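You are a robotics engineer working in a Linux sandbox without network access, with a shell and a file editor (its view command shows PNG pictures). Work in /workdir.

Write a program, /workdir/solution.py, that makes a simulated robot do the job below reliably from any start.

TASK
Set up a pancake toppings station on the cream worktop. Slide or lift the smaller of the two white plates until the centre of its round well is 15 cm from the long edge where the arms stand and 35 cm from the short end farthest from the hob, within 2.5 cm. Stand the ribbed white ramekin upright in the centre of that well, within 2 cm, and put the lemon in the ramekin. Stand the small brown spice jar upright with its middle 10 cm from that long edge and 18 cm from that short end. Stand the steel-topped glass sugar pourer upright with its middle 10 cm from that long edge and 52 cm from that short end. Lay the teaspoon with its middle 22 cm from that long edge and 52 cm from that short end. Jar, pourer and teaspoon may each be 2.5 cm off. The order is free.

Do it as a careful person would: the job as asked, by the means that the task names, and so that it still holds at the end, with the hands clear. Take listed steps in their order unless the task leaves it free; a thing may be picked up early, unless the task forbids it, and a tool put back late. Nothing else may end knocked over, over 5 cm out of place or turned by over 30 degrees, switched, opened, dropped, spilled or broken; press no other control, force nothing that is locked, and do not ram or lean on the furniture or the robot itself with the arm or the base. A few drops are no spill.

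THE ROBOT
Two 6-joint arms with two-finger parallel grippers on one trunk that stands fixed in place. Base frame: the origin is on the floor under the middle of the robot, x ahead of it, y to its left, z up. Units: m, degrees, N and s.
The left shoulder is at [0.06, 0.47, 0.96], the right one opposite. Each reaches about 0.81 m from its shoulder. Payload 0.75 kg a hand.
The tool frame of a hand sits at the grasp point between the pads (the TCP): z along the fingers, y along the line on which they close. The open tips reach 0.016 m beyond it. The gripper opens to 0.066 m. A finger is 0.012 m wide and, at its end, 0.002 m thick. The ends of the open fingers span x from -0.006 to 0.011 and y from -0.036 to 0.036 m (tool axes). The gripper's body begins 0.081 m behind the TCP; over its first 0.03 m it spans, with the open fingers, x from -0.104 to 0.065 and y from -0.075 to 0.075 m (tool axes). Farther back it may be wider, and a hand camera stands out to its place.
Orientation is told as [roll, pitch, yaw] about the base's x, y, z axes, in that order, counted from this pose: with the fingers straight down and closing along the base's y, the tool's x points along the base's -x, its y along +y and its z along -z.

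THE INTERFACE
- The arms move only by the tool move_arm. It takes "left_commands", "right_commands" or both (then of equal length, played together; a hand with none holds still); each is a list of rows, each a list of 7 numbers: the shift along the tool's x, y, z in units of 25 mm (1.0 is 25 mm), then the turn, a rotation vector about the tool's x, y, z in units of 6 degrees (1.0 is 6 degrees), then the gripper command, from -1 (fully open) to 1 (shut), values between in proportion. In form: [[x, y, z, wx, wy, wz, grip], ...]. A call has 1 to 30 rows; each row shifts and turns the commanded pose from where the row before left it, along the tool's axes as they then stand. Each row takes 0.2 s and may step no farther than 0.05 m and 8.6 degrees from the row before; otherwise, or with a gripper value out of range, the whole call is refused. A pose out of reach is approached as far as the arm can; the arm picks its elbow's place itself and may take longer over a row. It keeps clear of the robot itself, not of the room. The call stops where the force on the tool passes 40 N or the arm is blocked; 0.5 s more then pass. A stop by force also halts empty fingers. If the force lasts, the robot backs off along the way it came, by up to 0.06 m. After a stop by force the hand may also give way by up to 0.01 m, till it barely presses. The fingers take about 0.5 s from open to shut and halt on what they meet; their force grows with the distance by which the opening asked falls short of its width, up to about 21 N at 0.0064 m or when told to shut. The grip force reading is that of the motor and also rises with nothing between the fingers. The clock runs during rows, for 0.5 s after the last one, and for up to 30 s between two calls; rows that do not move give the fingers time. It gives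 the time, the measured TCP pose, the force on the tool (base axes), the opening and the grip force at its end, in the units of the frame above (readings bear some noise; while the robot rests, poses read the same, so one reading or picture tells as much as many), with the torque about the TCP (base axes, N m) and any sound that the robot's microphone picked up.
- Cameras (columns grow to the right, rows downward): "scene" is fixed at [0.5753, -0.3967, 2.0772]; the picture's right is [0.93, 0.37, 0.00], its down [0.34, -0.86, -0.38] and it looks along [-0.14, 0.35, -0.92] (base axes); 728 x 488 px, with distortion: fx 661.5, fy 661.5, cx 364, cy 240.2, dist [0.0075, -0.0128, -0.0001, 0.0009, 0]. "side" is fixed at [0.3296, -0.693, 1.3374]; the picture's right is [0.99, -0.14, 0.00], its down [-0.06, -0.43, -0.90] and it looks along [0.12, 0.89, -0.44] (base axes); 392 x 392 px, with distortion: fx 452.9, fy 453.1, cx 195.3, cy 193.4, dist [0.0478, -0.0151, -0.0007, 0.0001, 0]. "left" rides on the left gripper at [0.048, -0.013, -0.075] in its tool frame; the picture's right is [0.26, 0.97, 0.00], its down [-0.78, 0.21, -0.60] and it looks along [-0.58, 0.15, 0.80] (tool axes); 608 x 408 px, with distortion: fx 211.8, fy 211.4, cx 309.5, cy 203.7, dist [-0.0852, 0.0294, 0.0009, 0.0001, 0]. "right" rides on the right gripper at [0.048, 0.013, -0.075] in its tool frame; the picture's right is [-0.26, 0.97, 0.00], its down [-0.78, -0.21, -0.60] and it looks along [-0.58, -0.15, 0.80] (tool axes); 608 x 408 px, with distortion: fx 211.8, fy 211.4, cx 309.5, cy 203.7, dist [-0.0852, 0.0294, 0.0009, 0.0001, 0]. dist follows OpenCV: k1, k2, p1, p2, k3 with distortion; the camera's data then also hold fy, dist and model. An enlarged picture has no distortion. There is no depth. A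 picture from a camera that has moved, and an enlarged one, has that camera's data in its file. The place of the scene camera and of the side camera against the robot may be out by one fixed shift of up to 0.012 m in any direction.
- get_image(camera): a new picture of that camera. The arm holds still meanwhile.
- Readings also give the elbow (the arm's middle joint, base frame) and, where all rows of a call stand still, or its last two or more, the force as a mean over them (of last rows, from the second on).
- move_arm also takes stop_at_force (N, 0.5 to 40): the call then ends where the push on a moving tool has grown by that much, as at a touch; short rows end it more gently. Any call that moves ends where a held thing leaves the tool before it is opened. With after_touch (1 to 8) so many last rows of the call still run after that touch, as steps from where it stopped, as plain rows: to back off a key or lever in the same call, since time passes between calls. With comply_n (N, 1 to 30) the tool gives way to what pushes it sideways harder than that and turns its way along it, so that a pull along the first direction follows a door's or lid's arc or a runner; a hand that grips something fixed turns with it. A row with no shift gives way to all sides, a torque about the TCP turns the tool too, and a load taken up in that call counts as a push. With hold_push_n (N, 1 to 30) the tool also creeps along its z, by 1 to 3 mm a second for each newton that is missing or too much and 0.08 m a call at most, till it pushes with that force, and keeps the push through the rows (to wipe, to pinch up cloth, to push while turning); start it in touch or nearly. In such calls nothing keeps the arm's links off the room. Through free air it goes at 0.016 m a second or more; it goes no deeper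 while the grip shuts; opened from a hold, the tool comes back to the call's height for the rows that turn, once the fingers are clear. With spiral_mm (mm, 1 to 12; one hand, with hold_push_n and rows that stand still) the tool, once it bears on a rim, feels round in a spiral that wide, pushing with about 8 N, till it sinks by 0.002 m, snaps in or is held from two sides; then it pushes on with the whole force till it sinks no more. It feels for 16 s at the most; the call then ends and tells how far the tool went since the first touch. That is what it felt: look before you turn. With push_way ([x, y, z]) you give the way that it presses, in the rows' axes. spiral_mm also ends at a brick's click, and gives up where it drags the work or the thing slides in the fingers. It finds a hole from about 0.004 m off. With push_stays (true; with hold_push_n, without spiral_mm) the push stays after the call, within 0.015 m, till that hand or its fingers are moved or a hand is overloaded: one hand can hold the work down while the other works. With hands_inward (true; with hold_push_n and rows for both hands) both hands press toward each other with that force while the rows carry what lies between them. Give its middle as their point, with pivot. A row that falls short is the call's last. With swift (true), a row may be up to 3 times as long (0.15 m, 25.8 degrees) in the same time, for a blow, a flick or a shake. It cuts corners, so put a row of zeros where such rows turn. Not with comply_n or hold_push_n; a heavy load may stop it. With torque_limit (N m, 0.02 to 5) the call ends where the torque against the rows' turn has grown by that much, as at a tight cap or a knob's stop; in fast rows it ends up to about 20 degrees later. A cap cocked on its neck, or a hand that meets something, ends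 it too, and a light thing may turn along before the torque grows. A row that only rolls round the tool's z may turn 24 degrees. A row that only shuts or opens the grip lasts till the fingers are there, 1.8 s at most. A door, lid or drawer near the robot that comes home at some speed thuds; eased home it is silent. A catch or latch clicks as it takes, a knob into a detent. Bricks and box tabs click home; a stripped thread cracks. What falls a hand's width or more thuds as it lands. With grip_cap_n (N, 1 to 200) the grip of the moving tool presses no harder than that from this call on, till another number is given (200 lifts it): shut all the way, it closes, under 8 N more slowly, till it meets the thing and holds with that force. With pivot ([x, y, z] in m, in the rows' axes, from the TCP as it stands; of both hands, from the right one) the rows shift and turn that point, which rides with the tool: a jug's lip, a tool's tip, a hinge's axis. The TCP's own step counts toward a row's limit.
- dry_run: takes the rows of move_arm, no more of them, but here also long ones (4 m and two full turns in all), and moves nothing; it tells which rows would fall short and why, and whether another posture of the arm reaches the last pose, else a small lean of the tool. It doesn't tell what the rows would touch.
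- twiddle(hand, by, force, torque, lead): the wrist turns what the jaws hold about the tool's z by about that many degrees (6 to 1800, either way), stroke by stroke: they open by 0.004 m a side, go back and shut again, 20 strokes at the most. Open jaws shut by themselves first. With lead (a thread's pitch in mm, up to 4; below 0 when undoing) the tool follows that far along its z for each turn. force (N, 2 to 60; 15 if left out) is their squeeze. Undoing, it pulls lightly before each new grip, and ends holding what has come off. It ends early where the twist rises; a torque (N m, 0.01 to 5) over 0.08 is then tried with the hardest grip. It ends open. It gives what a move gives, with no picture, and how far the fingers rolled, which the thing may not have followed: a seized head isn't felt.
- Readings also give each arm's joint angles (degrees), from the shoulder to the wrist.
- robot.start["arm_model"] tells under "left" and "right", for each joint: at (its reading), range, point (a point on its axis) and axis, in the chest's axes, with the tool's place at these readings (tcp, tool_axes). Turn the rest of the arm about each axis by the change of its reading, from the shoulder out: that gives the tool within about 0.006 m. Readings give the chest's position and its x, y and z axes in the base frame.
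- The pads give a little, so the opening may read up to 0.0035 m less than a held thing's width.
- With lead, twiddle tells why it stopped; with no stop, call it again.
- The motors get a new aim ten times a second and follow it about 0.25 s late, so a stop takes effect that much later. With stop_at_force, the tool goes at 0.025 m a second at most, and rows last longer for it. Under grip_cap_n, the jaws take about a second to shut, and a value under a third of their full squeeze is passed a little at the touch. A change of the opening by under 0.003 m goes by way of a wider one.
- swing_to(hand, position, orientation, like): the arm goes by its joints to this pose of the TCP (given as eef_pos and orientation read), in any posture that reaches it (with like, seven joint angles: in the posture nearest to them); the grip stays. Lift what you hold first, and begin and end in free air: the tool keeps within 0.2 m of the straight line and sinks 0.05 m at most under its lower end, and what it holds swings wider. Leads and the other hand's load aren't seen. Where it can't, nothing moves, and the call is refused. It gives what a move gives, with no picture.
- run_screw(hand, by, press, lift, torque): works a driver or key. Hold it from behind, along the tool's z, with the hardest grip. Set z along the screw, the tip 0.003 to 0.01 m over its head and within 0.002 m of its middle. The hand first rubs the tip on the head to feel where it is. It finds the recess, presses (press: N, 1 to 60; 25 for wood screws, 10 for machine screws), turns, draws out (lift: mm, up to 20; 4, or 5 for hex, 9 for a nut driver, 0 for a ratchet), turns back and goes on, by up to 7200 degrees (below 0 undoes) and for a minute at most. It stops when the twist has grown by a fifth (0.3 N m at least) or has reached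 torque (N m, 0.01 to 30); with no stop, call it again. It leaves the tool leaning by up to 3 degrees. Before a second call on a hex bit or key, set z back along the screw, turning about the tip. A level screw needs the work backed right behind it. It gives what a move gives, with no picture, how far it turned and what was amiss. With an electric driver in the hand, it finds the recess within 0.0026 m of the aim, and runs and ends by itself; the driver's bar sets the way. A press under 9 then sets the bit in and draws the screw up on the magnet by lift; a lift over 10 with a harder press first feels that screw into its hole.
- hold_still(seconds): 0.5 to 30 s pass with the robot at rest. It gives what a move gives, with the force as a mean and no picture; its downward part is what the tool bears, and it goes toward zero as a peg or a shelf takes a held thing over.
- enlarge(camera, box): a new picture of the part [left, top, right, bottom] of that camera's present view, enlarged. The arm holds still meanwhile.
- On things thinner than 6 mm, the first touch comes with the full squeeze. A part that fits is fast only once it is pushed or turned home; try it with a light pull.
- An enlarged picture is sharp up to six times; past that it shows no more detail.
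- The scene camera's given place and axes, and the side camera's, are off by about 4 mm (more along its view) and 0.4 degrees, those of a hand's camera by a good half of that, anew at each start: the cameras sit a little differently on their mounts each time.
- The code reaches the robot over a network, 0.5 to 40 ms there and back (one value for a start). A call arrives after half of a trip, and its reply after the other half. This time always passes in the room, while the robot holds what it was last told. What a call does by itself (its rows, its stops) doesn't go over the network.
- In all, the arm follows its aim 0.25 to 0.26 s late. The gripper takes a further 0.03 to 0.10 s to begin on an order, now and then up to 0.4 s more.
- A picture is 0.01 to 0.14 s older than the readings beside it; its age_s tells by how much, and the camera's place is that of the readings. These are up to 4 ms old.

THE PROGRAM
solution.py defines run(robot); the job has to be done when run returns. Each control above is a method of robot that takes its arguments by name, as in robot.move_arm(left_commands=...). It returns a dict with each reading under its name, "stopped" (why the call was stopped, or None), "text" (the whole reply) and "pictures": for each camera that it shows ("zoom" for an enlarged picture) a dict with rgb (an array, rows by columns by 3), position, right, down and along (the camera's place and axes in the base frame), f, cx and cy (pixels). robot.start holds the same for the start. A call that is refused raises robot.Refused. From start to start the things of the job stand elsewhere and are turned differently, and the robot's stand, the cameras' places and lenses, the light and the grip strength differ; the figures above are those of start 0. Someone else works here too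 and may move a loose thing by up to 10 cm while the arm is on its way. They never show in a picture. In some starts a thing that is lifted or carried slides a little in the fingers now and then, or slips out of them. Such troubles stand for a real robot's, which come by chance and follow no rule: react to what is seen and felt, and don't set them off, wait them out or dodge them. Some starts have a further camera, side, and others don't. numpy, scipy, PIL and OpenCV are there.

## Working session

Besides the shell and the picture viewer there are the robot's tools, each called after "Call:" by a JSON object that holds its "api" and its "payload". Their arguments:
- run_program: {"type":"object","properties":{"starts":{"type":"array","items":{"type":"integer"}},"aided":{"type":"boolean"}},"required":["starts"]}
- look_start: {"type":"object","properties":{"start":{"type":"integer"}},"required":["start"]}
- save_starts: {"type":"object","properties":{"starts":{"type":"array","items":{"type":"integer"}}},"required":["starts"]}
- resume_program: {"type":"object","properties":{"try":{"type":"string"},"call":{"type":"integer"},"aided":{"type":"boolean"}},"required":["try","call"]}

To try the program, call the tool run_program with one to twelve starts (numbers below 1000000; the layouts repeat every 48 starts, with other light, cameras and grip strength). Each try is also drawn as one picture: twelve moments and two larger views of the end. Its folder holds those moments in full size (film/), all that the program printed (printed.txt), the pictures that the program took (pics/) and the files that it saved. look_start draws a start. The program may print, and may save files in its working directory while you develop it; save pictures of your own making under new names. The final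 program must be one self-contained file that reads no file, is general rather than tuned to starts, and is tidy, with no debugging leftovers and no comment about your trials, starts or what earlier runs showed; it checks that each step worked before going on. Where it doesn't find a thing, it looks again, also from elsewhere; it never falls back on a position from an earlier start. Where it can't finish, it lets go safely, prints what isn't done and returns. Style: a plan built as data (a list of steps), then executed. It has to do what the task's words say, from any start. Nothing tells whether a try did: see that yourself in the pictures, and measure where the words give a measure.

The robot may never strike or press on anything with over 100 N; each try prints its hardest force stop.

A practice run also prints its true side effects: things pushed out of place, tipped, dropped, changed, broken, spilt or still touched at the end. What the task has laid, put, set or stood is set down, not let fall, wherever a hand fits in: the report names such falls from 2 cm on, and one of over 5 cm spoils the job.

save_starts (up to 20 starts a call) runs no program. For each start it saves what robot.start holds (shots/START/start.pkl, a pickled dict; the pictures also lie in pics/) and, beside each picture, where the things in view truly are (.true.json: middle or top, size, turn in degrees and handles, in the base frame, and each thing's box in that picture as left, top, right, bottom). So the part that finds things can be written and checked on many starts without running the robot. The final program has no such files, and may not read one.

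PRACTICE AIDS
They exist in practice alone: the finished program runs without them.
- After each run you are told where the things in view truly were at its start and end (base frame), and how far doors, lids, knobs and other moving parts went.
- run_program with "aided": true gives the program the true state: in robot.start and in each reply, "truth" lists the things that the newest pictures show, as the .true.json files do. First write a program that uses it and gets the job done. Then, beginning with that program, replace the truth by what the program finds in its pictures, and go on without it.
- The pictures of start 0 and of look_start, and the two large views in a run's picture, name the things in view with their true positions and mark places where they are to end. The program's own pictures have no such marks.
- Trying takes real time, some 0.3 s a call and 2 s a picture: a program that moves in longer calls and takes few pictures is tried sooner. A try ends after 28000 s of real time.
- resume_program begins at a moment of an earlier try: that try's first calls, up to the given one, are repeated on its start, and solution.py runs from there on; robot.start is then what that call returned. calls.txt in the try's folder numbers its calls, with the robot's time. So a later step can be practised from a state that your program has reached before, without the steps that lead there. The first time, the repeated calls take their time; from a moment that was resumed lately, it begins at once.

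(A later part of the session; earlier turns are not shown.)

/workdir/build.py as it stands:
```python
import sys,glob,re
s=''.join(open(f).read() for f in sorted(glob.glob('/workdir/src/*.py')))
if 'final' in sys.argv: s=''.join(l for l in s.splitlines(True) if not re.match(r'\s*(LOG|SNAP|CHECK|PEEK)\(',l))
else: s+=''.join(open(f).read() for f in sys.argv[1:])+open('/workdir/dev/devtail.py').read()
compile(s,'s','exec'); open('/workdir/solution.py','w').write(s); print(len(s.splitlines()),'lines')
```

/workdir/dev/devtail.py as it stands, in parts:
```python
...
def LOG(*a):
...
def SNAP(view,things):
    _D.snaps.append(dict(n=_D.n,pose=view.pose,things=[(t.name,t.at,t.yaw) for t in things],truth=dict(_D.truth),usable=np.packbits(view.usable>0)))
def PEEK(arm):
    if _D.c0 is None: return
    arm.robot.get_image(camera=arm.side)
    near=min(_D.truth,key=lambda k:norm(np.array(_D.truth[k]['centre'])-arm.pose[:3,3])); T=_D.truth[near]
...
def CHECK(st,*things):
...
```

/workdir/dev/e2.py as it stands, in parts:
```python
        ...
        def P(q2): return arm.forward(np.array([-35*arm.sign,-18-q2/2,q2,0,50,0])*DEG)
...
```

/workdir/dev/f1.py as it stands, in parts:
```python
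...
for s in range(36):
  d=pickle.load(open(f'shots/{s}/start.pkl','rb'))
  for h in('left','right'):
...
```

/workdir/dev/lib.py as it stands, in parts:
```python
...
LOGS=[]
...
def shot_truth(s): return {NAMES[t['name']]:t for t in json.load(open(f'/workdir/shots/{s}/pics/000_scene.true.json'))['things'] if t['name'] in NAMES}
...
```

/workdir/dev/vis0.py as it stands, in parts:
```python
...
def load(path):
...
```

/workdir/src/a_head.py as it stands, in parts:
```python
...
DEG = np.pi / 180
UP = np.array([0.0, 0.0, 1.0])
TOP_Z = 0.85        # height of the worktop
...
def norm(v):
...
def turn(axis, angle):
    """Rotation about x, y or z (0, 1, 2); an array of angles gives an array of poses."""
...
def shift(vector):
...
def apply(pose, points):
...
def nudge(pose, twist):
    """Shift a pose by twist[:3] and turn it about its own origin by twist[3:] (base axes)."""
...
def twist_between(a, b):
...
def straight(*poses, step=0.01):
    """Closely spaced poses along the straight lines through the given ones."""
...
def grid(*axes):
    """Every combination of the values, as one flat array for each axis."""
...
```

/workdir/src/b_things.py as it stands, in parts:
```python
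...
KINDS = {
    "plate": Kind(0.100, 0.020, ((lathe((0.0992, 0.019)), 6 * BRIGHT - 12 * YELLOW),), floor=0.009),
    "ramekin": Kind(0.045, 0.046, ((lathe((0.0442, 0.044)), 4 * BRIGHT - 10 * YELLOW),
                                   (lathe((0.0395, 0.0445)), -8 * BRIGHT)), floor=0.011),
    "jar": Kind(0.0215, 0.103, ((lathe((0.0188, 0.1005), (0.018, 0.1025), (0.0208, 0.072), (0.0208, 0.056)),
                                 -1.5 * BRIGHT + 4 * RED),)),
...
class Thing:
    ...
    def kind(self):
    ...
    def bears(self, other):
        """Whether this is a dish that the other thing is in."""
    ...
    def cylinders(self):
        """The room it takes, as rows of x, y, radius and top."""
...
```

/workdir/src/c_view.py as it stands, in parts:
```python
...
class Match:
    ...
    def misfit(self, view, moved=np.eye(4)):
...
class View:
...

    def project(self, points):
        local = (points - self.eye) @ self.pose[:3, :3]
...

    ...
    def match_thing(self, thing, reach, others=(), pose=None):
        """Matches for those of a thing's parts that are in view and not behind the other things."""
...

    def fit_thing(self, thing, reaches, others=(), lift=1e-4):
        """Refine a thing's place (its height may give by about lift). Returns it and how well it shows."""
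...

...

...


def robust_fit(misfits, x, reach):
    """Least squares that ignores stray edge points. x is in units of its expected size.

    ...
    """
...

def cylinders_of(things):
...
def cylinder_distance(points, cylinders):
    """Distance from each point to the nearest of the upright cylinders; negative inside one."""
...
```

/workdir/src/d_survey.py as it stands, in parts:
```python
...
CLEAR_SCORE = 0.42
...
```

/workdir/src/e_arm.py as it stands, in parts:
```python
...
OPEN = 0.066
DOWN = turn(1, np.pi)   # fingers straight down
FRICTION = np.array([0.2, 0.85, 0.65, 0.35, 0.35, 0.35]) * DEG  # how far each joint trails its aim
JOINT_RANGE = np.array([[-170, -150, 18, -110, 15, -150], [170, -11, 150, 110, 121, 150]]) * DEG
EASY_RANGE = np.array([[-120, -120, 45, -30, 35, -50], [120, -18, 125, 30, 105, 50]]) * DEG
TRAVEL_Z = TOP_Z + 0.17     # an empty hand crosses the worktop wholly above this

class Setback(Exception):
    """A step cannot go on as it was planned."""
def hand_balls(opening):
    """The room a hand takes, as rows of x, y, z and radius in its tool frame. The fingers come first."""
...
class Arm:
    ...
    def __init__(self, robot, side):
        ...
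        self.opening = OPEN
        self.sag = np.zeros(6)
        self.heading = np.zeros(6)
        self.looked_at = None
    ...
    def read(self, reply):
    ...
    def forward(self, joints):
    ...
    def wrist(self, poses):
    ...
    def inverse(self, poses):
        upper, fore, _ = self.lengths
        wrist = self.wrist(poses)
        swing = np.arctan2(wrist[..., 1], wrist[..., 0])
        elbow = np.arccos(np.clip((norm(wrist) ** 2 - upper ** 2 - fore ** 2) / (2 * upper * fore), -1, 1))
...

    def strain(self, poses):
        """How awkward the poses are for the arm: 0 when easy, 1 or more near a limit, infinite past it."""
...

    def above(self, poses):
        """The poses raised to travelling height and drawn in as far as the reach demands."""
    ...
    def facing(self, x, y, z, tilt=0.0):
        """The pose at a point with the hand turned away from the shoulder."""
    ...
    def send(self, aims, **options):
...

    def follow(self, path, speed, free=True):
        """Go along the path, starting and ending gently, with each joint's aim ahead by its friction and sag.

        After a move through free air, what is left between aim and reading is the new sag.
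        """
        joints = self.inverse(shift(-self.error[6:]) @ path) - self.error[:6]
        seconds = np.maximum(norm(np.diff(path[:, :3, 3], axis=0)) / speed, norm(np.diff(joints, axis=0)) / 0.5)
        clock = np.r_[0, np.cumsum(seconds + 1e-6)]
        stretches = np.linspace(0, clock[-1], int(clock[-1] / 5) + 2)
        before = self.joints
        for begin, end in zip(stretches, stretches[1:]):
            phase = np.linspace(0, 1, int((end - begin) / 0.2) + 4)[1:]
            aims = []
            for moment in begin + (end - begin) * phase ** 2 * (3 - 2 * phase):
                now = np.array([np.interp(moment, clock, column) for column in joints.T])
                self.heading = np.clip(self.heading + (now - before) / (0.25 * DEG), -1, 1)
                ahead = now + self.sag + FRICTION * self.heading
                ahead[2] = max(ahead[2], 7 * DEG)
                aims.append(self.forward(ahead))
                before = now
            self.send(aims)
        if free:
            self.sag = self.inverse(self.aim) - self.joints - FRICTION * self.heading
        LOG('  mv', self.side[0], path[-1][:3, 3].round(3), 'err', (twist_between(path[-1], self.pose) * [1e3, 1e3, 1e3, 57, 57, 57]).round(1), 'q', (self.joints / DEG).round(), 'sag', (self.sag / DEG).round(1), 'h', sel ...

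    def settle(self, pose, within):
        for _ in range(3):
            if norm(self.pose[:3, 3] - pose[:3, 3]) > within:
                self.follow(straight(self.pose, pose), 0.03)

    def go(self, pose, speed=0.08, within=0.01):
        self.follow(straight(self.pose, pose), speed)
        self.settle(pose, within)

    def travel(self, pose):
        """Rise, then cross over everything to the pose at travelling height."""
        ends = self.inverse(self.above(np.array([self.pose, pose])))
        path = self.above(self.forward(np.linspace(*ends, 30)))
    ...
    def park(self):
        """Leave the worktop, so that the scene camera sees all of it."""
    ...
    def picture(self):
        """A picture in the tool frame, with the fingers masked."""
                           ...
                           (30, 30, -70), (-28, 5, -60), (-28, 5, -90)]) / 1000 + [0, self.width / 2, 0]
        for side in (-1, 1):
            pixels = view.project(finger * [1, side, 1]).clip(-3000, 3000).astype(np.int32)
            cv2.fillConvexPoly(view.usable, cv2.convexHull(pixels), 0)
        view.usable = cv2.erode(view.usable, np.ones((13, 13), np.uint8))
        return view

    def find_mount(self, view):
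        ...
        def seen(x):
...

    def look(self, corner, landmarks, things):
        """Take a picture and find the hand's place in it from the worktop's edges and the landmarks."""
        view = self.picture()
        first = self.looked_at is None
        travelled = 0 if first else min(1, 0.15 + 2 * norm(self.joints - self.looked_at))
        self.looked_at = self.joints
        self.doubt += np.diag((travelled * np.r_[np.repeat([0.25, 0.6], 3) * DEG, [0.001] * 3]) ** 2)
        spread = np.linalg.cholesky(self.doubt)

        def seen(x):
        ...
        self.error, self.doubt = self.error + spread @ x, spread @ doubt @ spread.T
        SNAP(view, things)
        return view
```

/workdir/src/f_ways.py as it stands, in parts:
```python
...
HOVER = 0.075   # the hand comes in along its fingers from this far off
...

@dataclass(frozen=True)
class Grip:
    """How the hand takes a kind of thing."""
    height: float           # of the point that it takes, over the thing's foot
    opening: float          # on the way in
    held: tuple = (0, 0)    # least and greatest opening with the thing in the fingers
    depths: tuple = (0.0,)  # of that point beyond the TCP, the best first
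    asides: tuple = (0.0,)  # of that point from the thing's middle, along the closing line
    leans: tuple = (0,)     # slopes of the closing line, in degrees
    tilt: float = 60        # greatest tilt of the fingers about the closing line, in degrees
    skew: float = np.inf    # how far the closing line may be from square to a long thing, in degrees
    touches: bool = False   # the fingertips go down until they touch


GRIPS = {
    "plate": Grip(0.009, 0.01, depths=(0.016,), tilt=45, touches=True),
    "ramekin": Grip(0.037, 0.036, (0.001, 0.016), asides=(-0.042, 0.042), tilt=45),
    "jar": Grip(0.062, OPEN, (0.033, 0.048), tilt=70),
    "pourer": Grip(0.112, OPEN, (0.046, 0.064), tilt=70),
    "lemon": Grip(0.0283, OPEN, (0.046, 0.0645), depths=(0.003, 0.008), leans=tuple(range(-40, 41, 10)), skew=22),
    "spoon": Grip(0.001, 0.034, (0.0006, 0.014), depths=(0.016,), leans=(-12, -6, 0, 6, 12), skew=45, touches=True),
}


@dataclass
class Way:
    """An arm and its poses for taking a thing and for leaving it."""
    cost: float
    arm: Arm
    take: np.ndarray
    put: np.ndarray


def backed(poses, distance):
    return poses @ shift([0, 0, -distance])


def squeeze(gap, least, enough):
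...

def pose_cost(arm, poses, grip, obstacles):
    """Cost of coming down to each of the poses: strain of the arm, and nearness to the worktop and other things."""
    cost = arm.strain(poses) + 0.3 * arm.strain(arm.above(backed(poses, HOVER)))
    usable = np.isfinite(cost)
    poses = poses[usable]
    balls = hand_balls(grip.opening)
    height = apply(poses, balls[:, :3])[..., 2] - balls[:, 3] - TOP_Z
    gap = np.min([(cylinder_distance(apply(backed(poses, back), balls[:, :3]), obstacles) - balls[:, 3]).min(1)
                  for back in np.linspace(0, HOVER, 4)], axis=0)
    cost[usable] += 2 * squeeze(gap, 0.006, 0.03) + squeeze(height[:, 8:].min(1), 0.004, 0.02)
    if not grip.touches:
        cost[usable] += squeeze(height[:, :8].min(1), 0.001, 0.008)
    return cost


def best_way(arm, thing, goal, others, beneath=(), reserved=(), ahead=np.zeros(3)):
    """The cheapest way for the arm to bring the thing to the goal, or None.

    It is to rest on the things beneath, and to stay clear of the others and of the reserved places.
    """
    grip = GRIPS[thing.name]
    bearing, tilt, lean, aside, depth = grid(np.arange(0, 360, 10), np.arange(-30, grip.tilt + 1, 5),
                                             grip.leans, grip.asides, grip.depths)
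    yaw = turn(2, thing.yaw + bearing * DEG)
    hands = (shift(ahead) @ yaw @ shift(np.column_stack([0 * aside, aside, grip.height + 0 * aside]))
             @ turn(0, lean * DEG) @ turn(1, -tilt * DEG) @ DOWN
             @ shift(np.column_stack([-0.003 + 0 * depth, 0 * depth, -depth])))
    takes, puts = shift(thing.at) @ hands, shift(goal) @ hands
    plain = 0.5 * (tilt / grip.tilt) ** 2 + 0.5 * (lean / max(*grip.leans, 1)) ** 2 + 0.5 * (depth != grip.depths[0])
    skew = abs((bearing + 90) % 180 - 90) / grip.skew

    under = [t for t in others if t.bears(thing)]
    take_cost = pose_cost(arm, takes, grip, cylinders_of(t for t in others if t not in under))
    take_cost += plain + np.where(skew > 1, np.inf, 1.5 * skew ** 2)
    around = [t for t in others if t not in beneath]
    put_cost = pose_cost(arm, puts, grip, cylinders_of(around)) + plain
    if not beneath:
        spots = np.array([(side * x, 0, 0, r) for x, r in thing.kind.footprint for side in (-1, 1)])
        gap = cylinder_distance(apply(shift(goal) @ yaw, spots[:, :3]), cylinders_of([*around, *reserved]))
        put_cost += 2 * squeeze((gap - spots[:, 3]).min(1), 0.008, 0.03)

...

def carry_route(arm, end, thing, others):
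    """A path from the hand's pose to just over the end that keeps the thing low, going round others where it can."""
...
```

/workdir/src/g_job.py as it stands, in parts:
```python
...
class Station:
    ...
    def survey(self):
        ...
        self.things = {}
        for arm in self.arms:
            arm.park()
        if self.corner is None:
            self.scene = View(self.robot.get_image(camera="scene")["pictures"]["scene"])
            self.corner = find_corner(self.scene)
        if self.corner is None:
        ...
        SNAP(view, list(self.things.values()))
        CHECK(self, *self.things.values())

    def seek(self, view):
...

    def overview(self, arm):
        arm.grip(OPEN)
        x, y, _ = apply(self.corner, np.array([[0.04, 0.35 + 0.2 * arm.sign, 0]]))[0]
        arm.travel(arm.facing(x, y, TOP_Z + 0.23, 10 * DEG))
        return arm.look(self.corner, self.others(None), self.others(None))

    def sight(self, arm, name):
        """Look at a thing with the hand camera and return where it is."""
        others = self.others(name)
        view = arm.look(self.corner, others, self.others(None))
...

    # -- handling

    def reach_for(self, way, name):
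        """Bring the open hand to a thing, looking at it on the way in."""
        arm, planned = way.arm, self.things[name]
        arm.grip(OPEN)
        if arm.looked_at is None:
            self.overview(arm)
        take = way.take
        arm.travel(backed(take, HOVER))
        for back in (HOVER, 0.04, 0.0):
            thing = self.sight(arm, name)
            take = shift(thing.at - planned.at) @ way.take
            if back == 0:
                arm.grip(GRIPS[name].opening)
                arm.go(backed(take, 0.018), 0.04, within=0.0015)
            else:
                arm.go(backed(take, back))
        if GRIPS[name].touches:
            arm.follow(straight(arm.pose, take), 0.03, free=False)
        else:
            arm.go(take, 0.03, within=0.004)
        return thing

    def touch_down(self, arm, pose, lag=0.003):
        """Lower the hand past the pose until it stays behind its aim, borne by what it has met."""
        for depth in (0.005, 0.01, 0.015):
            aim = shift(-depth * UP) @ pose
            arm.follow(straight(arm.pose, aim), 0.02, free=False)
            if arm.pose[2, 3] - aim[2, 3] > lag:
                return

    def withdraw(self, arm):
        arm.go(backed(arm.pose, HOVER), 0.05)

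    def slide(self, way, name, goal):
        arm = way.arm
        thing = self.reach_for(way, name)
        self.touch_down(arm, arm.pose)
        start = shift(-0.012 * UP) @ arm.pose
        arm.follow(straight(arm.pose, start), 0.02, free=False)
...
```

```bash
cd /workdir && python3 - <<'E'
def sub(p,a,b,new):
    s=open(p).read(); i=s.index(a); j=s.index(b,i); open(p,'w').write(s[:i]+new+s[j:])
def rep(p,a,b):
    s=open(p).read(); assert s.count(a)==1,(a,s.count(a)); open(p,'w').write(s.replace(a,b))
open('/workdir/dev/ed.py','w').write('''import glob
def _p(p): return glob.glob(f'/workdir/src/{p}_*.py')[0] if len(p)==1 else p
def sub(p,a,b,new):
    p=_p(p); s=open(p).read(); i=s.index(a); j=s.index(b,i) if b else len(s); open(p,'w').write(s[:i]+new+s[j:])
def rep(p,a,b):
    p=_p(p); s=open(p).read(); assert s.count(a)==1,(a,s.count(a)); open(p,'w').write(s.replace(a,b))
''')
p='src/e_arm.py'
sub(p,"FRICTION =","TRAVEL_Z",'''FRICTION = np.array([0.16, 1.0, 0.4, 0.2, 0.25, 0.2]) * DEG     # how far each joint trails its aim
JOINT_RANGE = np.array([[-170, -150, 21, -110, 15, -150], [170, -11, 150, 110, 121, 150]]) * DEG
EASY_RANGE = np.array([[-120, -120, 50, -30, 35, -50], [120, -18, 125, 30, 105, 50]]) * DEG
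STRETCHED = 35 * DEG        # with the elbow straighter than this, friction alone may read as a large force
''')
rep(p,"        self.sag = np.zeros(6)\n","        self.lead = np.zeros(6)\n")
sub(p,"    def strain(","    def above",'''    def joints_for(self, poses):
        return self.inverse(shift(-self.error[6:]) @ poses) - self.error[:6]

    def strain(self, poses):
        """How awkward the poses are for the arm: 0 when easy, 1 or more near a limit, infinite past it."""
        joints = self.joints_for(poses)
        excess = ((joints[..., None, :] - EASY_RANGE) / (JOINT_RANGE - EASY_RANGE)).max(-2).clip(0)
        stretch = (STRETCHED - joints[..., 2]).clip(0) / (5 * DEG)
        return np.where(excess.max(-1) > 1, np.inf, (excess ** 2).sum(-1) + stretch)

''')
rep(p,"        wrist = self.wrist(poses)\n        outward","        wrist = self.wrist(poses) - self.error[6:]\n        outward")
sub(p,"    def follow(","    def settle",'''    def follow(self, path, speed, free=True):
        """Go along the path. After a move through free air, what lies between aim and reading is the new lead."""
        for _ in range(8):
            try:
                self.play(path, speed)
                break
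            except Setback as stop:
                if "force" not in str(stop) or self.joints[2] > STRETCHED:
                    raise
                reached = norm(path[:, :3, 3] - self.pose[:3, 3]).argmin()
                path = straight(self.pose, *path[min(reached + 1, len(path) - 1):])
        else:
            raise Setback("the arm does not get on")
        if free:
            self.lead = twist_between(self.forward(self.joints + FRICTION * self.heading), self.aim)
        LOG('  mv', self.side[0], path[-1][:3, 3].round(3), 'err', (twist_between(path[-1], self.pose) * [1e3, 1e3, 1e3, 57, 57, 57]).round(1), 'q', (self.joints / DEG).round(), 'lead', (self.lead[:3] * 1e3).round(), 'h', self.heading[1:3].round(1), '' if free else 'contact')

    def play(self, path, speed):
        """Send the path in stretches that start and end gently, with each joint's aim ahead by its friction."""
        joints = self.joints_for(path)
        seconds = np.maximum(norm(np.diff(path[:, :3, 3], axis=0)) / speed, norm(np.diff(joints, axis=0)) / 0.5)
        clock = np.r_[0, np.cumsum(seconds + 1e-6)]
        stretches = np.linspace(0, clock[-1], int(clock[-1] / 5) + 2)
        before = self.joints
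        for begin, end in zip(stretches, stretches[1:]):
            phase = np.linspace(0, 1, int((end - begin) / 0.2) + 4)[1:]
            aims = []
            for moment in begin + (end - begin) * phase ** 2 * (3 - 2 * phase):
                now = np.array([np.interp(moment, clock, column) for column in joints.T])
                self.heading = np.clip(self.heading + (now - before) / (0.2 * DEG), -1, 1)
                ahead = now + FRICTION * self.heading
                ahead[2] = max(ahead[2], 16 * DEG)
                aims.append(nudge(self.forward(ahead), self.lead))
                before = now
            self.send(aims)

''')
rep(p,'''        for side in (-1, 1):
            pixels = view.project(finger * [1, side, 1]).clip(-3000, 3000).astype(np.int32)
            cv2.fillConvexPoly(view.usable, cv2.convexHull(pixels), 0)
        view.usable = cv2.erode(view.usable, np.ones((13, 13), np.uint8))
        return view
''','''        return view.without(finger, finger * [1, -1, 1], margin=6)
''')
rep(p,"def look(self, corner, landmarks, things):","def look(self, corner, landmarks, things, load=()):")
rep(p,'''and the landmarks."""
        view = self.picture()
''','''and the landmarks.

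        The things may hide these, and so may the load: the parts of what the hand holds, in its tool frame.
        """
        whole = self.picture()
        view = whole.without(*load, margin=12)
''')
rep(p,"        SNAP(view, things)\n","        view.usable = whole.usable\n        SNAP(view, things)\n")

p='src/c_view.py'
rep(p,"    def project(self, points):",'''    def without(self, *clouds, margin):
        """The view with what the convex clouds cover, and so many pixels around it, left out."""
        view = copy.copy(self)
        covered = np.zeros(self.usable.shape, np.uint8)
        for cloud in clouds:
            cv2.fillConvexPoly(covered, cv2.convexHull(self.project(cloud).clip(-3000, 3000).astype(np.int32)), 1)
        view.usable = self.usable * (1 - cv2.dilate(covered, np.ones((2 * margin + 1,) * 2, np.uint8)))
        return view

    def project(self, points):''')
sub(p,"    def fit_thing(","def robust_fit",'''    def fit_pose(self, thing, pose, give, reaches, others=()):
        """Refine a thing's pose, which may be off by about the twist give. Returns it and how well it shows."""
        x, score = np.zeros(6), 0.0
        for reach in reaches:
            matches = self.match_thing(thing, reach, others, nudge(pose, x * give))
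            if sum(len(m.points) for m in matches) < 12:
                return pose, 0.0
            back = np.linalg.inv(nudge(pose, x * give))
            x = robust_fit(lambda y: [m.misfit(self, nudge(pose, y * give) @ back) for m in matches], x, reach)[0]
            score = np.average([m.score for m in matches], weights=[m.share for m in matches])
        return nudge(pose, x * give), float(score)

    def fit_thing(self, thing, reaches, others=(), lift=0.0):
        """The same for a thing at rest, whose height may seem off by about lift."""
        give = np.array([0.02, 0.02, lift, 0, 0, 0.3 if thing.kind.discs else 0])
        pose, score = self.fit_pose(thing, thing.pose, give, reaches, others)
        return Thing(thing.name, pose[:3, 3], np.arctan2(pose[1, 0], pose[0, 0])), score


''')

p='src/f_ways.py'
sub(p,"@dataclass(frozen=True)\nclass Grip","def backed",'''@dataclass(frozen=True)
class Grip:
    """How the hand takes a kind of thing. Angles are in degrees here."""
    points: tuple           # the places on it that the fingers may take, the best first
    opening: float          # on the way in and out
    held: tuple = (0, 0)    # least and greatest opening with the thing in the fingers
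    depth: float = 0.0      # of the taken place beyond the TCP
    tilt: float = 60        # greatest tilt of the fingers about the closing line
    leans: tuple = (0,)     # slopes of the closing line
    skew: float = np.inf    # how far the closing line may be from square to a long thing
    touches: bool = False   # the fingertips go down until they touch


GRIPS = {
    "plate": Grip(((0.035, 0, 0.009), (0, 0, 0.009), (0.075, 0, 0.014)), 0.01, depth=0.016, tilt=45, touches=True),
    "ramekin": Grip(((0, 0.042, 0.037),), 0.036, (0.001, 0.016), tilt=45),
    "jar": Grip(((0, 0, 0.062),), OPEN, (0.031, 0.048), tilt=70),
    "pourer": Grip(((0, 0, 0.112),), OPEN, (0.044, 0.064), tilt=70),
    "lemon": Grip(((0, 0, 0.0283),), OPEN, (0.044, 0.063), depth=0.006, leans=tuple(range(-40, 41, 10)), skew=22),
    "spoon": Grip(((-0.02, 0, 0.001), (-0.035, 0, 0.001), (0, 0, 0.001)), 0.034, (0.0006, 0.014),
                  depth=0.016, tilt=50, leans=(-10, 0, 10), skew=45, touches=True),
}


@dataclass
class Way:
    """How an arm brings a thing to a goal: its poses for taking the thing and for leaving it."""
    cost: float
    arm: Arm
    name: str
    goal: np.ndarray
    take: np.ndarray
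    put: np.ndarray


''')
sub(p,"def pose_cost(","def carry_route",'''def pose_cost(arm, poses, grip, obstacles):
    """Cost of coming down to each of the poses: strain of the arm, and nearness to the worktop and other things."""
    cost = np.full(len(poses), np.inf)
    usable = norm(arm.wrist(poses) - arm.error[6:]) < arm.lengths[:2].sum()
    cost[usable] = arm.strain(poses[usable])
    usable = np.isfinite(cost)
    poses = poses[usable]
    balls = hand_balls(grip.opening)
    height = apply(poses, balls[:, :3])[..., 2] - balls[:, 3] - TOP_Z
    gap = np.min([cylinder_distance(apply(backed(poses, back), balls[:, :3]), cylinders_of(obstacles)) - balls[:, 3]
                  for back in np.linspace(0, HOVER, 4)], axis=(0, 2))
    cost[usable] += 0.3 * arm.strain(arm.above(backed(poses, HOVER)))
    cost[usable] += 2 * squeeze(gap, 0.006, 0.03) + squeeze(height[:, 8:].min(1), 0.004, 0.02)
    if not grip.touches:
        cost[usable] += squeeze(height[:, :8].min(1), 0.001, 0.008)
    return cost


class Holds:
    """All the ways in which a hand may have a thing, as parallel arrays."""

    def __init__(self, thing):
        self.grip = grip = GRIPS[thing.name]
        spin, self.tilt, self.lean, point, flip = grid(np.arange(-180, 180, 10), np.arange(-30, grip.tilt + 1, 5),
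                                                       grip.leans, range(len(grip.points)), (0, 1))
        self.contact = 2 * point + flip
        self.spins = turn(2, thing.yaw + spin * DEG)
        place = shift(np.array(grip.points)[point])
        hand = (turn(2, flip * np.pi) @ turn(0, self.lean * DEG) @ turn(1, -self.tilt * DEG)
                @ DOWN @ shift([-0.003, 0, -grip.depth]))
        self.hands = place @ hand
        self.takes = thing.pose @ place @ turn(2, spin * DEG) @ hand
        if thing.name == "ramekin":
            self.takes = shift(thing.at) @ self.spins @ self.hands
        self.cost = (self.tilt / grip.tilt) ** 2 / 2 + (self.lean / max(*grip.leans, 1)) ** 2 / 2 + 0.2 * point
        self.skew_cost = 1.5 * squeeze(grip.skew - abs(spin), 0, grip.skew) if thing.kind.discs else 0


def slide_way(arm, thing, goal, others, reserved=()):
    """The cheapest way for the arm to press on the thing and draw it straight to the goal, or None."""
    move = goal - thing.at
    holds = Holds(replace(thing, yaw=np.arctan2(move[1], move[0])))
    puts = shift(move) @ holds.takes
    cost = (2 * holds.cost + pose_cost(arm, holds.takes, holds.grip, others)
            + pose_cost(arm, puts, holds.grip, [t for t in others if not thing.bears(t)]))
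    k = cost.argmin()
    return Way(cost[k], arm, thing.name, goal, holds.takes[k], puts[k]) if np.isfinite(cost[k]) else None


def carry_way(arm, thing, goal, others, reserved=()):
    """The cheapest way for the arm to carry the thing to the goal, clear of the reserved places, or None."""
    holds = Holds(thing)
    around = [t for t in others if not (t.bears(replace(thing, at=goal)) and goal[2] > t.at[2] + 0.005)]
    put_cost = holds.cost.copy()
    if len(around) == len(others):
        foot = np.array([(x, 0, 0, r) for x, r in thing.kind.footprint])
        gap = cylinder_distance(apply(shift(goal) @ holds.spins, foot[:, :3]), cylinders_of([*around, *reserved]))
        put_cost += 2 * squeeze((gap - foot[:, 3]).min(1), 0.008, 0.03)
    puts = shift(goal) @ holds.spins @ holds.hands
    j = np.flatnonzero(np.isfinite(put_cost))
    put_cost[j] += pose_cost(arm, puts[j], holds.grip, around)
    take_cost = holds.cost + holds.skew_cost
    i = np.flatnonzero(np.isfinite(take_cost))
    take_cost[i] += pose_cost(arm, holds.takes[i], holds.grip, [t for t in others if not t.bears(thing)])

    i = np.argsort(take_cost)[:300, None]
    j = np.flatnonzero(np.isfinite(put_cost))[None, :]
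    tilt, lean = holds.tilt, holds.lean
    if thing.name == "lemon" and len(around) < len(others):
        # The lemon is longer than the ramekin is wide: it goes in one end first, between level, steep fingers.
        change = ((abs(tilt[i] - tilt[j]) - 35) / 35) ** 2 + (lean[j] / 8) ** 2 + (tilt[j] / 35) ** 4
    else:
        change = np.where((tilt[i] == tilt[j]) & (lean[i] == lean[j]), 0, np.inf)
    swivel = abs(arm.inverse(holds.takes[i]) - arm.inverse(puts[j]))[..., [3, 5]].sum(-1) / (130 * DEG)
    cost = take_cost[i] + put_cost[j] + change + swivel ** 2 / 2
    cost[(holds.contact[i] != holds.contact[j]) | (swivel > 1)] = np.inf
    if not np.isfinite(cost).any():
        return None
    a, b = np.unravel_index(cost.argmin(), cost.shape)
    return Way(cost[a, b], arm, thing.name, goal, holds.takes[i[a, 0]], puts[j[0, b]])


''')

p='src/g_job.py'
sub(p,"    def overview(","    def sight(",'''    def overview(self, arm):
        """Look over the worktop from the arm's side of it."""
        x, y, _ = apply(self.corner, np.array([[0.04, 0.35 + 0.2 * arm.sign, 0]]))[0]
        arm.travel(arm.facing(x, y, TOP_Z + 0.23, 10 * DEG))
        view = arm.look(self.corner, self.others(None), self.others(None))
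        arm.park()
        return view

''')
rep(p,"        CHECK(self, *self.things.values())\n","""        for arm in self.arms:
            if arm.looked_at is None or len(self.things) < len(KINDS):
                self.seek(self.overview(arm))
        CHECK(self, *self.things.values())
""")
s=open(p).read(); s=s[:s.index("    # -- handling")]+'''    # -- handling

    def reach_for(self, way):
        """Bring the hand to the thing, looking at it on the way in. Returns the thing as last seen."""
        arm, grip, planned = way.arm, GRIPS[way.name], self.things[way.name]

        def aimed():
            return shift(self.sight(arm, way.name).at - planned.at) @ way.take

        arm.travel(backed(way.take, 0.03 + 0.15 * norm(way.take[:2, 2])))
        take = aimed()
        arm.travel(backed(take, HOVER))
        for back in (HOVER, 0.045):
            arm.go(backed(take, back))
            take = aimed()
        if grip.opening < OPEN:
            arm.grip(grip.opening)
        arm.go(backed(take, 0.025), 0.04, within=0.0025)
        if grip.touches:
            self.touch_down(arm, take)
        else:
            arm.go(take, 0.03, within=0.004)
        PEEK(arm)
        return self.things[way.name]

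    def touch_down(self, arm, pose):
        """Lower the hand past the pose until it stays behind its aim, borne by what it has met."""
        arm.follow(straight(arm.pose, shift(0.004 * UP) @ pose), 0.03, free=False)
        for depth in (0.003, 0.008, 0.013, 0.018):
            before = arm.pose[2, 3]
            aim = shift(-depth * UP) @ pose
            arm.follow(straight(arm.pose, aim), 0.02, free=False)
            if arm.pose[2, 3] - aim[2, 3] > 0.003:
                return

    def let_go(self, arm, opening):
        """Open the fingers, draw them back and rise."""
        arm.grip(opening)
        arm.follow(straight(arm.pose, backed(arm.pose, HOVER)), 0.04)
        PEEK(arm)
        arm.travel(arm.pose)
        arm.grip(OPEN)

    def slide(self, way):
        arm = way.arm
        thing = self.reach_for(way)
        pressed = shift(-0.012 * UP) @ arm.pose
        arm.follow(straight(arm.pose, pressed), 0.02, free=False)
        arm.follow(straight(pressed, shift((way.goal - thing.at) * [1, 1, 0]) @ pressed), 0.04, free=False)
        arm.go(shift(0.03 * UP) @ arm.pose, 0.04)
        self.let_go(arm, arm.opening)

    def carry(self, way):
        arm, grip, others = way.arm, GRIPS[way.name], self.others(way.name)
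        thing = self.reach_for(way)
        arm.grip(0)
        if not grip.held[0] < arm.width < grip.held[1]:
            raise Setback(f"the fingers did not get the {way.name}")
        hold = np.linalg.inv(arm.pose) @ thing.pose
        route = carry_route(arm, way.put, thing, others)
        LOG('  route lift', ((route[::5, 2, 3] - arm.pose[2, 3]) * 1000).round())
        arm.go(route[0], 0.04, within=0.005)
        PEEK(arm)
        pause = np.argmax(norm(route[:, :2, 3] - way.put[:2, 3]) < 0.06) + 1
        put, opening = way.put, grip.opening
        for stretch in (route[:pause], route[pause - 1:]):
            arm.follow(straight(arm.pose, *stretch), 0.07)
            arm.settle(stretch[-1], 0.006)
            view = arm.look(self.corner, others, others, [apply(hold, cloud) for cloud, _ in thing.kind.parts])
            PEEK(arm, False)
        if way.name == "lemon" and way.goal[2] > TOP_Z + 0.005:
            pose, score = view.fit_pose(thing, arm.pose @ hold, np.repeat([0.006, 0.1], 3), (16, 6, 3))
            middle = np.array(grip.points[:1])
            held_at = apply(np.linalg.inv(arm.pose) @ pose if score > CLEAR_SCORE else hold, middle)
            LOG('  lemon in hand', (apply(hold, middle) * 1e3).round(1), (held_at * 1e3).round(1), round(score, 2))
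            put, opening = shift(way.goal + 0.03 * UP - apply(put, held_at)[0]) @ put, 0.062
        arm.go(shift(0.014 * UP) @ put, 0.03, within=0.003)
        self.touch_down(arm, put)
        PEEK(arm)
        self.let_go(arm, opening)


'''
open(p,'w').write(s)
open('src/h_plan.py','w').write('''# ---------------------------------------------------------------- the plan

@dataclass(frozen=True)
class Step:
    name: str
    place: object       # distances from the long edge and from the short end, or the dish that it goes in
    tolerance: float
    slides: bool = False

    def goal(self, station):
        if isinstance(self.place, str):
            dish = station.things[self.place]
            return dish.at + dish.kind.floor * UP
        return apply(station.corner, np.array([[*self.place, 0]]))[0]

    def miss(self, station):
        """How far the thing is from its goal; infinite if that cannot be seen."""
        if self.name not in station.things or (isinstance(self.place, str) and self.place not in station.things):
            return np.inf
        return norm((station.things[self.name].at - self.goal(station))[:2])

    def room(self, station):
        """The places on the worktop that must be free for it."""
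        thing, goal = station.things[self.name], self.goal(station)
        if self.slides:
            return [replace(thing, at=at) for at in np.linspace(thing.at, goal, 5)[1:]]
        return [] if isinstance(self.place, str) else [replace(thing, at=goal)]

    def way(self, station, thing, goal, others, reserved=()):
        find = slide_way if self.slides else carry_way
        return cheapest(find(arm, thing, goal, others, reserved) for arm in station.arms)


PLAN = [
    Step("plate", (0.15, 0.35), 0.025, slides=True),
    Step("ramekin", "plate", 0.02),
    Step("jar", (0.10, 0.18), 0.025),
    Step("lemon", "ramekin", 0.025),
    Step("spoon", (0.22, 0.52), 0.025),
    Step("pourer", (0.10, 0.52), 0.025),
]
EASY_COST = 3.0
TRIES_PER_THING = 7


def cheapest(ways):
    return min(filter(None, ways), key=lambda way: way.cost, default=None)


def crowds(thing, places):
    foot = thing.cylinders()
    centres = np.column_stack([foot[:, :2], np.full(len(foot), TOP_Z)])
    return (cylinder_distance(centres, cylinders_of(places)) - foot[:, 2]).min() < 0.008


def detour(station, step, reserved):
    """A way to a free spot off the reserved places, priced together with the way on from there."""
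    thing, others, goal = station.things[step.name], station.others(step.name), step.goal(station)
    spots = apply(station.corner, np.column_stack(grid(np.arange(0.07, 0.4, 0.04), np.arange(0.07, 0.68, 0.04), 0)))
    width = max(radius for _, radius in thing.kind.footprint)
    spots = spots[cylinder_distance(spots, cylinders_of(others + reserved)) > width + 0.015]
    spots = spots[np.argsort(norm(spots - thing.at) + 0.5 * norm(spots - goal))[:60:2]]
    later = [t for t in others if not crowds(t, step.room(station))]
    ways = []
    for spot in spots:
        if way := step.way(station, thing, spot, others, reserved):
            lies = way.put @ np.linalg.inv(way.take) @ thing.pose
            onward = step.way(station, Thing(step.name, spot, np.arctan2(lies[1, 0], lies[0, 0])), goal, later)
            ways.append(replace(way, cost=way.cost + 1 + 3 * norm(spot - thing.at) + (onward.cost if onward else 20)))
    return cheapest(ways)


def next_way(station, pending):
    """The first pending step that is easily done now; failing that, the cheapest move that helps."""
    ways, reserved, stuck = [], [], []
    for step in pending:
        thing, others = station.things[step.name], station.others(step.name)
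        waits = step.place in [s.name for s in pending]
        in_the_way = [t for t in others if crowds(t, step.room(station)) and not thing.bears(t)]
        if not waits and not (step.slides and in_the_way):
            ways.append(step.way(station, thing, step.goal(station), others, reserved))
            if ways[-1] and ways[-1].cost < EASY_COST:
                return ways[-1]
        if not step.slides and (crowds(thing, reserved) or not (waits or in_the_way)):
            stuck.append((step, reserved))
        reserved = reserved + step.room(station)
    return cheapest(ways + [detour(station, step, places) for step, places in stuck])


def run(robot):
    station = Station(robot)
    tries = {step.name: 0 for step in PLAN}
    for _ in range(30):
        way = None
        try:
            station.survey()
            pending = [step for step in PLAN if tries[step.name] < TRIES_PER_THING
                       and 0.65 * step.tolerance < step.miss(station) < np.inf]
            way = next_way(station, pending)
            if way is None:
                break
            LOG('STEP', way.name, WAY(station, way))
            tries[way.name] += 1
            (station.slide if way.name == "plate" else station.carry)(way)
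        except Setback as trouble:
            LOG('SETBACK', trouble)
            if way:
                station.let_go(way.arm, OPEN if way.arm.opening == OPEN else GRIPS[way.name].opening)
    for step in PLAN:
        if step.miss(station) > step.tolerance:
            print(f"Not done: the {step.name} is not at its place.")
''')
rep('build.py','PEEK','PEEK')
rep('dev/devtail.py',"def PEEK(arm):","""def WAY(st,w):
    def d(P): return f'tilt {np.arccos(-P[2,2])/DEG:.0f} lean {np.arcsin(P[2,1])/DEG:.0f} q{(w.arm.joints_for(P)/DEG).round().astype(int)}'
    t=st.things[w.name]; L=np.linalg.inv(t.pose)@w.take
    return f'{w.arm.side} cost {w.cost:.1f} to {apply(np.linalg.inv(st.corner),w.goal[None])[0,:2].round(2)} skew {np.arctan(L[0,1]/L[1,1])/DEG:.0f} x {(L[0,3]+.016*L[0,2])*1e3:.0f} | {d(w.take)} | {d(w.put)}'
def PEEK(arm,pic=True):""")
rep('dev/devtail.py',"    arm.robot.get_image(camera=arm.side)","    if pic: arm.robot.get_image(camera=arm.side)")
E
cat > dev/p1.py <<'E'
from lib import *
s_=open('dev/devtail.py').read(); exec(s_[s_.index('def WAY'):s_.index('def PEEK')])
class R: pass
for s in map(int,sys.argv[2:]) if sys.argv[2:] else range(36):
    r=R(); r.start=pickle.load(open(f'shots/{s}/start.pkl','rb')); st=Station(r); T=shot_truth(s)
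    st.corner=shift([*(np.array(T['plate']['centre'][:2])-[.11,.45]),.85])
    st.things={n:Thing(n,np.r_[t['centre'][:2],.85],t['yaw']*DEG*bool(KINDS[n].discs)) for n,t in T.items()}; out=''; t0=time.time(); LOGS.clear()
    for k in range(12):
        pending=[p for p in PLAN if p.miss(st)>0.01]; w=next_way(st,pending)
        if not w: break
        step=[p for p in PLAN if p.name==w.name][0]; t=st.things[w.name]
        out+=f' {w.name[:3]}{"*" if norm(w.goal-step.goal(st))>.001 else ""} {w.arm.side[0]}{w.cost:.1f}'
        if sys.argv[1]=='v' or sys.argv[1]==w.name: LOG('   ',w.name,WAY(st,w))
        d=(w.put@np.linalg.inv(w.take)@t.pose)[:3,0]; d=d-(d@w.put[:3,1])*w.put[:3,1]
        t.at=w.goal; t.yaw=np.arctan2(d[1],d[0])*bool(t.kind.discs)
    print(s,out,[p.name for p in pending] or '',round(time.time()-t0,1))
    if LOGS: print('\n'.join(LOGS))
E
python3 build.py; python3 dev/p1.py -
```

```text
1235 lines
0  pla l0.2 ram r0.5 jar r0.0 lem r1.5 spo l2.0 pou l0.2  0.9
1  jar r0.0 spo* l3.9 pla l0.4 ram r0.2 lem r0.3 spo l0.1 pou l1.0  10.5
2  jar r0.0 spo* l4.9 pla l0.4 ram r0.2 lem r1.7 spo l1.0 pou l0.0  9.6
3  pla r0.1 ram r0.0 jar r0.1 lem r0.2 pou l0.0 spo l4.7  8.1
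4  pla r0.2 ram r0.0 jar r0.0 lem r1.6 pou l0.1 spo l4.5  8.9
5  pla l0.4 ram r0.2 jar r0.0 lem r0.7 spo l1.7 pou l0.2  1.0
6  pla r0.2 ram r0.0 jar r0.0 lem r0.4 spo l2.9 pou l0.5  1.0
7  jar r1.4 spo* l5.0 pla l0.7 ram r0.4 lem r1.3 spo l1.4 pou l0.2  5.6
8  pla l0.2 ram r0.5 jar r0.0 lem r1.1 pou l0.0 spo l1.4  1.1
9  pla l0.4 ram r0.2 jar r0.0 lem r0.7 spo l1.9 pou l0.2  1.0
10  pla r0.7 ram r0.4 jar r0.0 lem r1.4 pou l0.0 ['spoon'] 3.4
11  pla l0.4 ram r0.2 jar r0.0 lem r1.4 spo l2.3 pou l0.6  0.9
12  pla r0.2 ram r0.0 jar r0.0 lem r0.3 pou l0.0 spo* r13.4 spo l5.2  15.6
13  pla l0.2 ram r0.5 jar r0.0 lem r1.7 spo l2.4 pou l0.2  1.0
14  jar r0.0 spo* l6.0 pla l0.2 ram r0.6 spo l0.4 pou l0.2 lem r3.2  19.7
15  pla r0.2 ram r0.0 jar r0.0 lem r0.4 pou l1.6 ['spoon'] 3.2
16  jar r0.0 spo* r3.7 pla r0.1 ram r0.0 lem r0.3 pou l1.3 spo* r23.0 spo* r21.2 spo* r21.1 spo* r21.1 spo* r21.1 spo* r21.1 ['spoon'] 55.1
17  pla r0.2 ram r0.0 jar r0.0 lem r0.4 pou l0.0 spo l1.1  1.2
18  pla l0.2 ram r0.6 jar r0.0 lem r1.4 pou l0.5 spo l1.5  1.3
19  jar r0.5 spo* l3.5 pla r0.2 ram r0.0 lem r0.6 spo l0.6 pou l0.6  8.9
20  pla r0.1 ram r0.0 jar r0.0 lem r0.2 spo l2.8 pou l0.2  1.0
21  jar r0.0 spo* r8.3 pla r0.2 ram r0.0 lem r0.4 pou l0.1 spo* r21.8 spo* r21.7 spo* r21.7 spo* r21.7 spo* r21.7 spo* r21.7 ['spoon'] 28.5
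22  jar r0.1 ['plate', 'ramekin', 'lemon', 'spoon', 'pourer'] 4.4
23  jar r1.4 spo* l7.5 pla r0.2 ram r0.0 lem r0.4 spo l1.3 pou l0.8  8.0
24  jar r0.0 spo* l5.0 pla l0.4 ram r0.2 lem r1.1 spo l0.5 pou l0.2  10.6
25  pla l0.4 ram r0.2 jar r0.1 lem r0.9 pou l0.3 spo l5.4  9.3
26  ['plate', 'ramekin', 'jar', 'lemon', 'spoon', 'pourer'] 3.1
27  pla l0.2 ram r0.5 jar r0.0 lem r1.3 pou l0.3 spo l1.5  1.1
28  pla r0.2 ram r0.0 jar r0.0 lem r0.3 pou l0.1 spo l8.1  8.2
29  pla r0.2 ram r0.0 jar r0.1 lem r0.4 pou l0.9 spo l2.0  1.0
30  pla l0.4 ram r0.2 jar r0.0 lem r0.8 pou l0.9 spo l6.2  9.4
31  jar r0.0 ['plate', 'ramekin', 'lemon', 'spoon', 'pourer'] 4.2
32  pla r0.1 ram r0.0 jar r0.0 lem r0.3 pou l0.0 spo l2.9  1.1
33  pla r0.2 ram r0.0 jar r0.0 lem r0.2 pou l0.7 spo l1.6  1.1
34  jar r0.1 spo* l4.1 pla l0.4 ram r0.2 lem r1.6 spo l0.0 pou l0.7  10.4
35  jar r0.0 spo l6.0 pla r0.2 ram r0.0 lem r0.5 pou l0.2  7.5
```

Call:
{"api": "run_program", "payload": {"starts": [0,5], "aided": true}}

```text
start 0: the program ran to its end; ended at 577 s after 337 calls; force stops 9, the hardest at 40 N; side effects: none; picture: runs/007_start0/film.png
truly, at the start (base frame, m): side plate middle [0.41, 0.15, 0.86], turned 180.0 degrees; island worktop top [0.68, 0.5, 0.85], turned 180.0 degrees; ramekin middle [0.461, -0.147, 0.873], turned 164.0 degrees; spice jar middle [0.56, -0.251, 0.9], turned -72.0 degrees; sugar pourer middle [0.568, 0.306, 0.917], turned 97.0 degrees; lemon middle [0.649, -0.085, 0.878], turned -161.0 degrees; teaspoon middle [0.609, 0.085, 0.857], turned -90.0 degrees; lid middle [0.56, -0.251, 0.944], turned -72.0 degrees
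truly, at the end (base frame, m): side plate middle [0.454, 0.045, 0.86], turned -180.0 degrees; island worktop top [0.68, 0.5, 0.85], turned 180.0 degrees; ramekin middle [0.444, 0.049, 0.879], turned -177.0 degrees; spice jar middle [0.401, -0.121, 0.9], turned -53.0 degrees; sugar pourer middle [0.401, 0.216, 0.917], turned 77.0 degrees; lemon middle [0.443, 0.051, 0.895], turned -131.0 degrees; teaspoon middle [0.636, 0.035, 0.858], turned -100.0 degrees; lid middle [0.401, -0.121, 0.944], turned -53.0 degrees
Not done: the spoon is not at its place.

start 5: the program ran to its end; ended at 289 s after 207 calls; force stops 0; side effects: none; picture: runs/007_start5/film.png
truly, at the start (base frame, m): side plate middle [0.41, 0.1, 0.86], turned 180.0 degrees; island worktop top [0.68, 0.45, 0.85], turned 180.0 degrees; ramekin middle [0.382, -0.197, 0.873], turned -107.0 degrees; spice jar middle [0.501, -0.244, 0.9], turned 158.0 degrees; sugar pourer middle [0.502, 0.327, 0.917], turned -78.0 degrees; lemon middle [0.678, -0.222, 0.878], turned 3.0 degrees; teaspoon middle [0.611, 0.089, 0.857], turned -90.0 degrees; lid middle [0.501, -0.244, 0.944], turned 158.0 degrees
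truly, at the end (base frame, m): side plate middle [0.463, 0.003, 0.86], turned -168.0 degrees; island worktop top [0.68, 0.45, 0.85], turned 180.0 degrees; ramekin middle [0.472, 0.002, 0.879], turned -109.0 degrees; spice jar middle [0.401, -0.171, 0.9], turned 167.0 degrees; sugar pourer middle [0.404, 0.167, 0.917], turned -99.0 degrees; lemon middle [0.471, 0.002, 0.896], turned 38.0 degrees; teaspoon middle [0.518, 0.157, 0.857], turned -38.0 degrees; lid middle [0.401, -0.171, 0.944], turned 167.0 degrees
```

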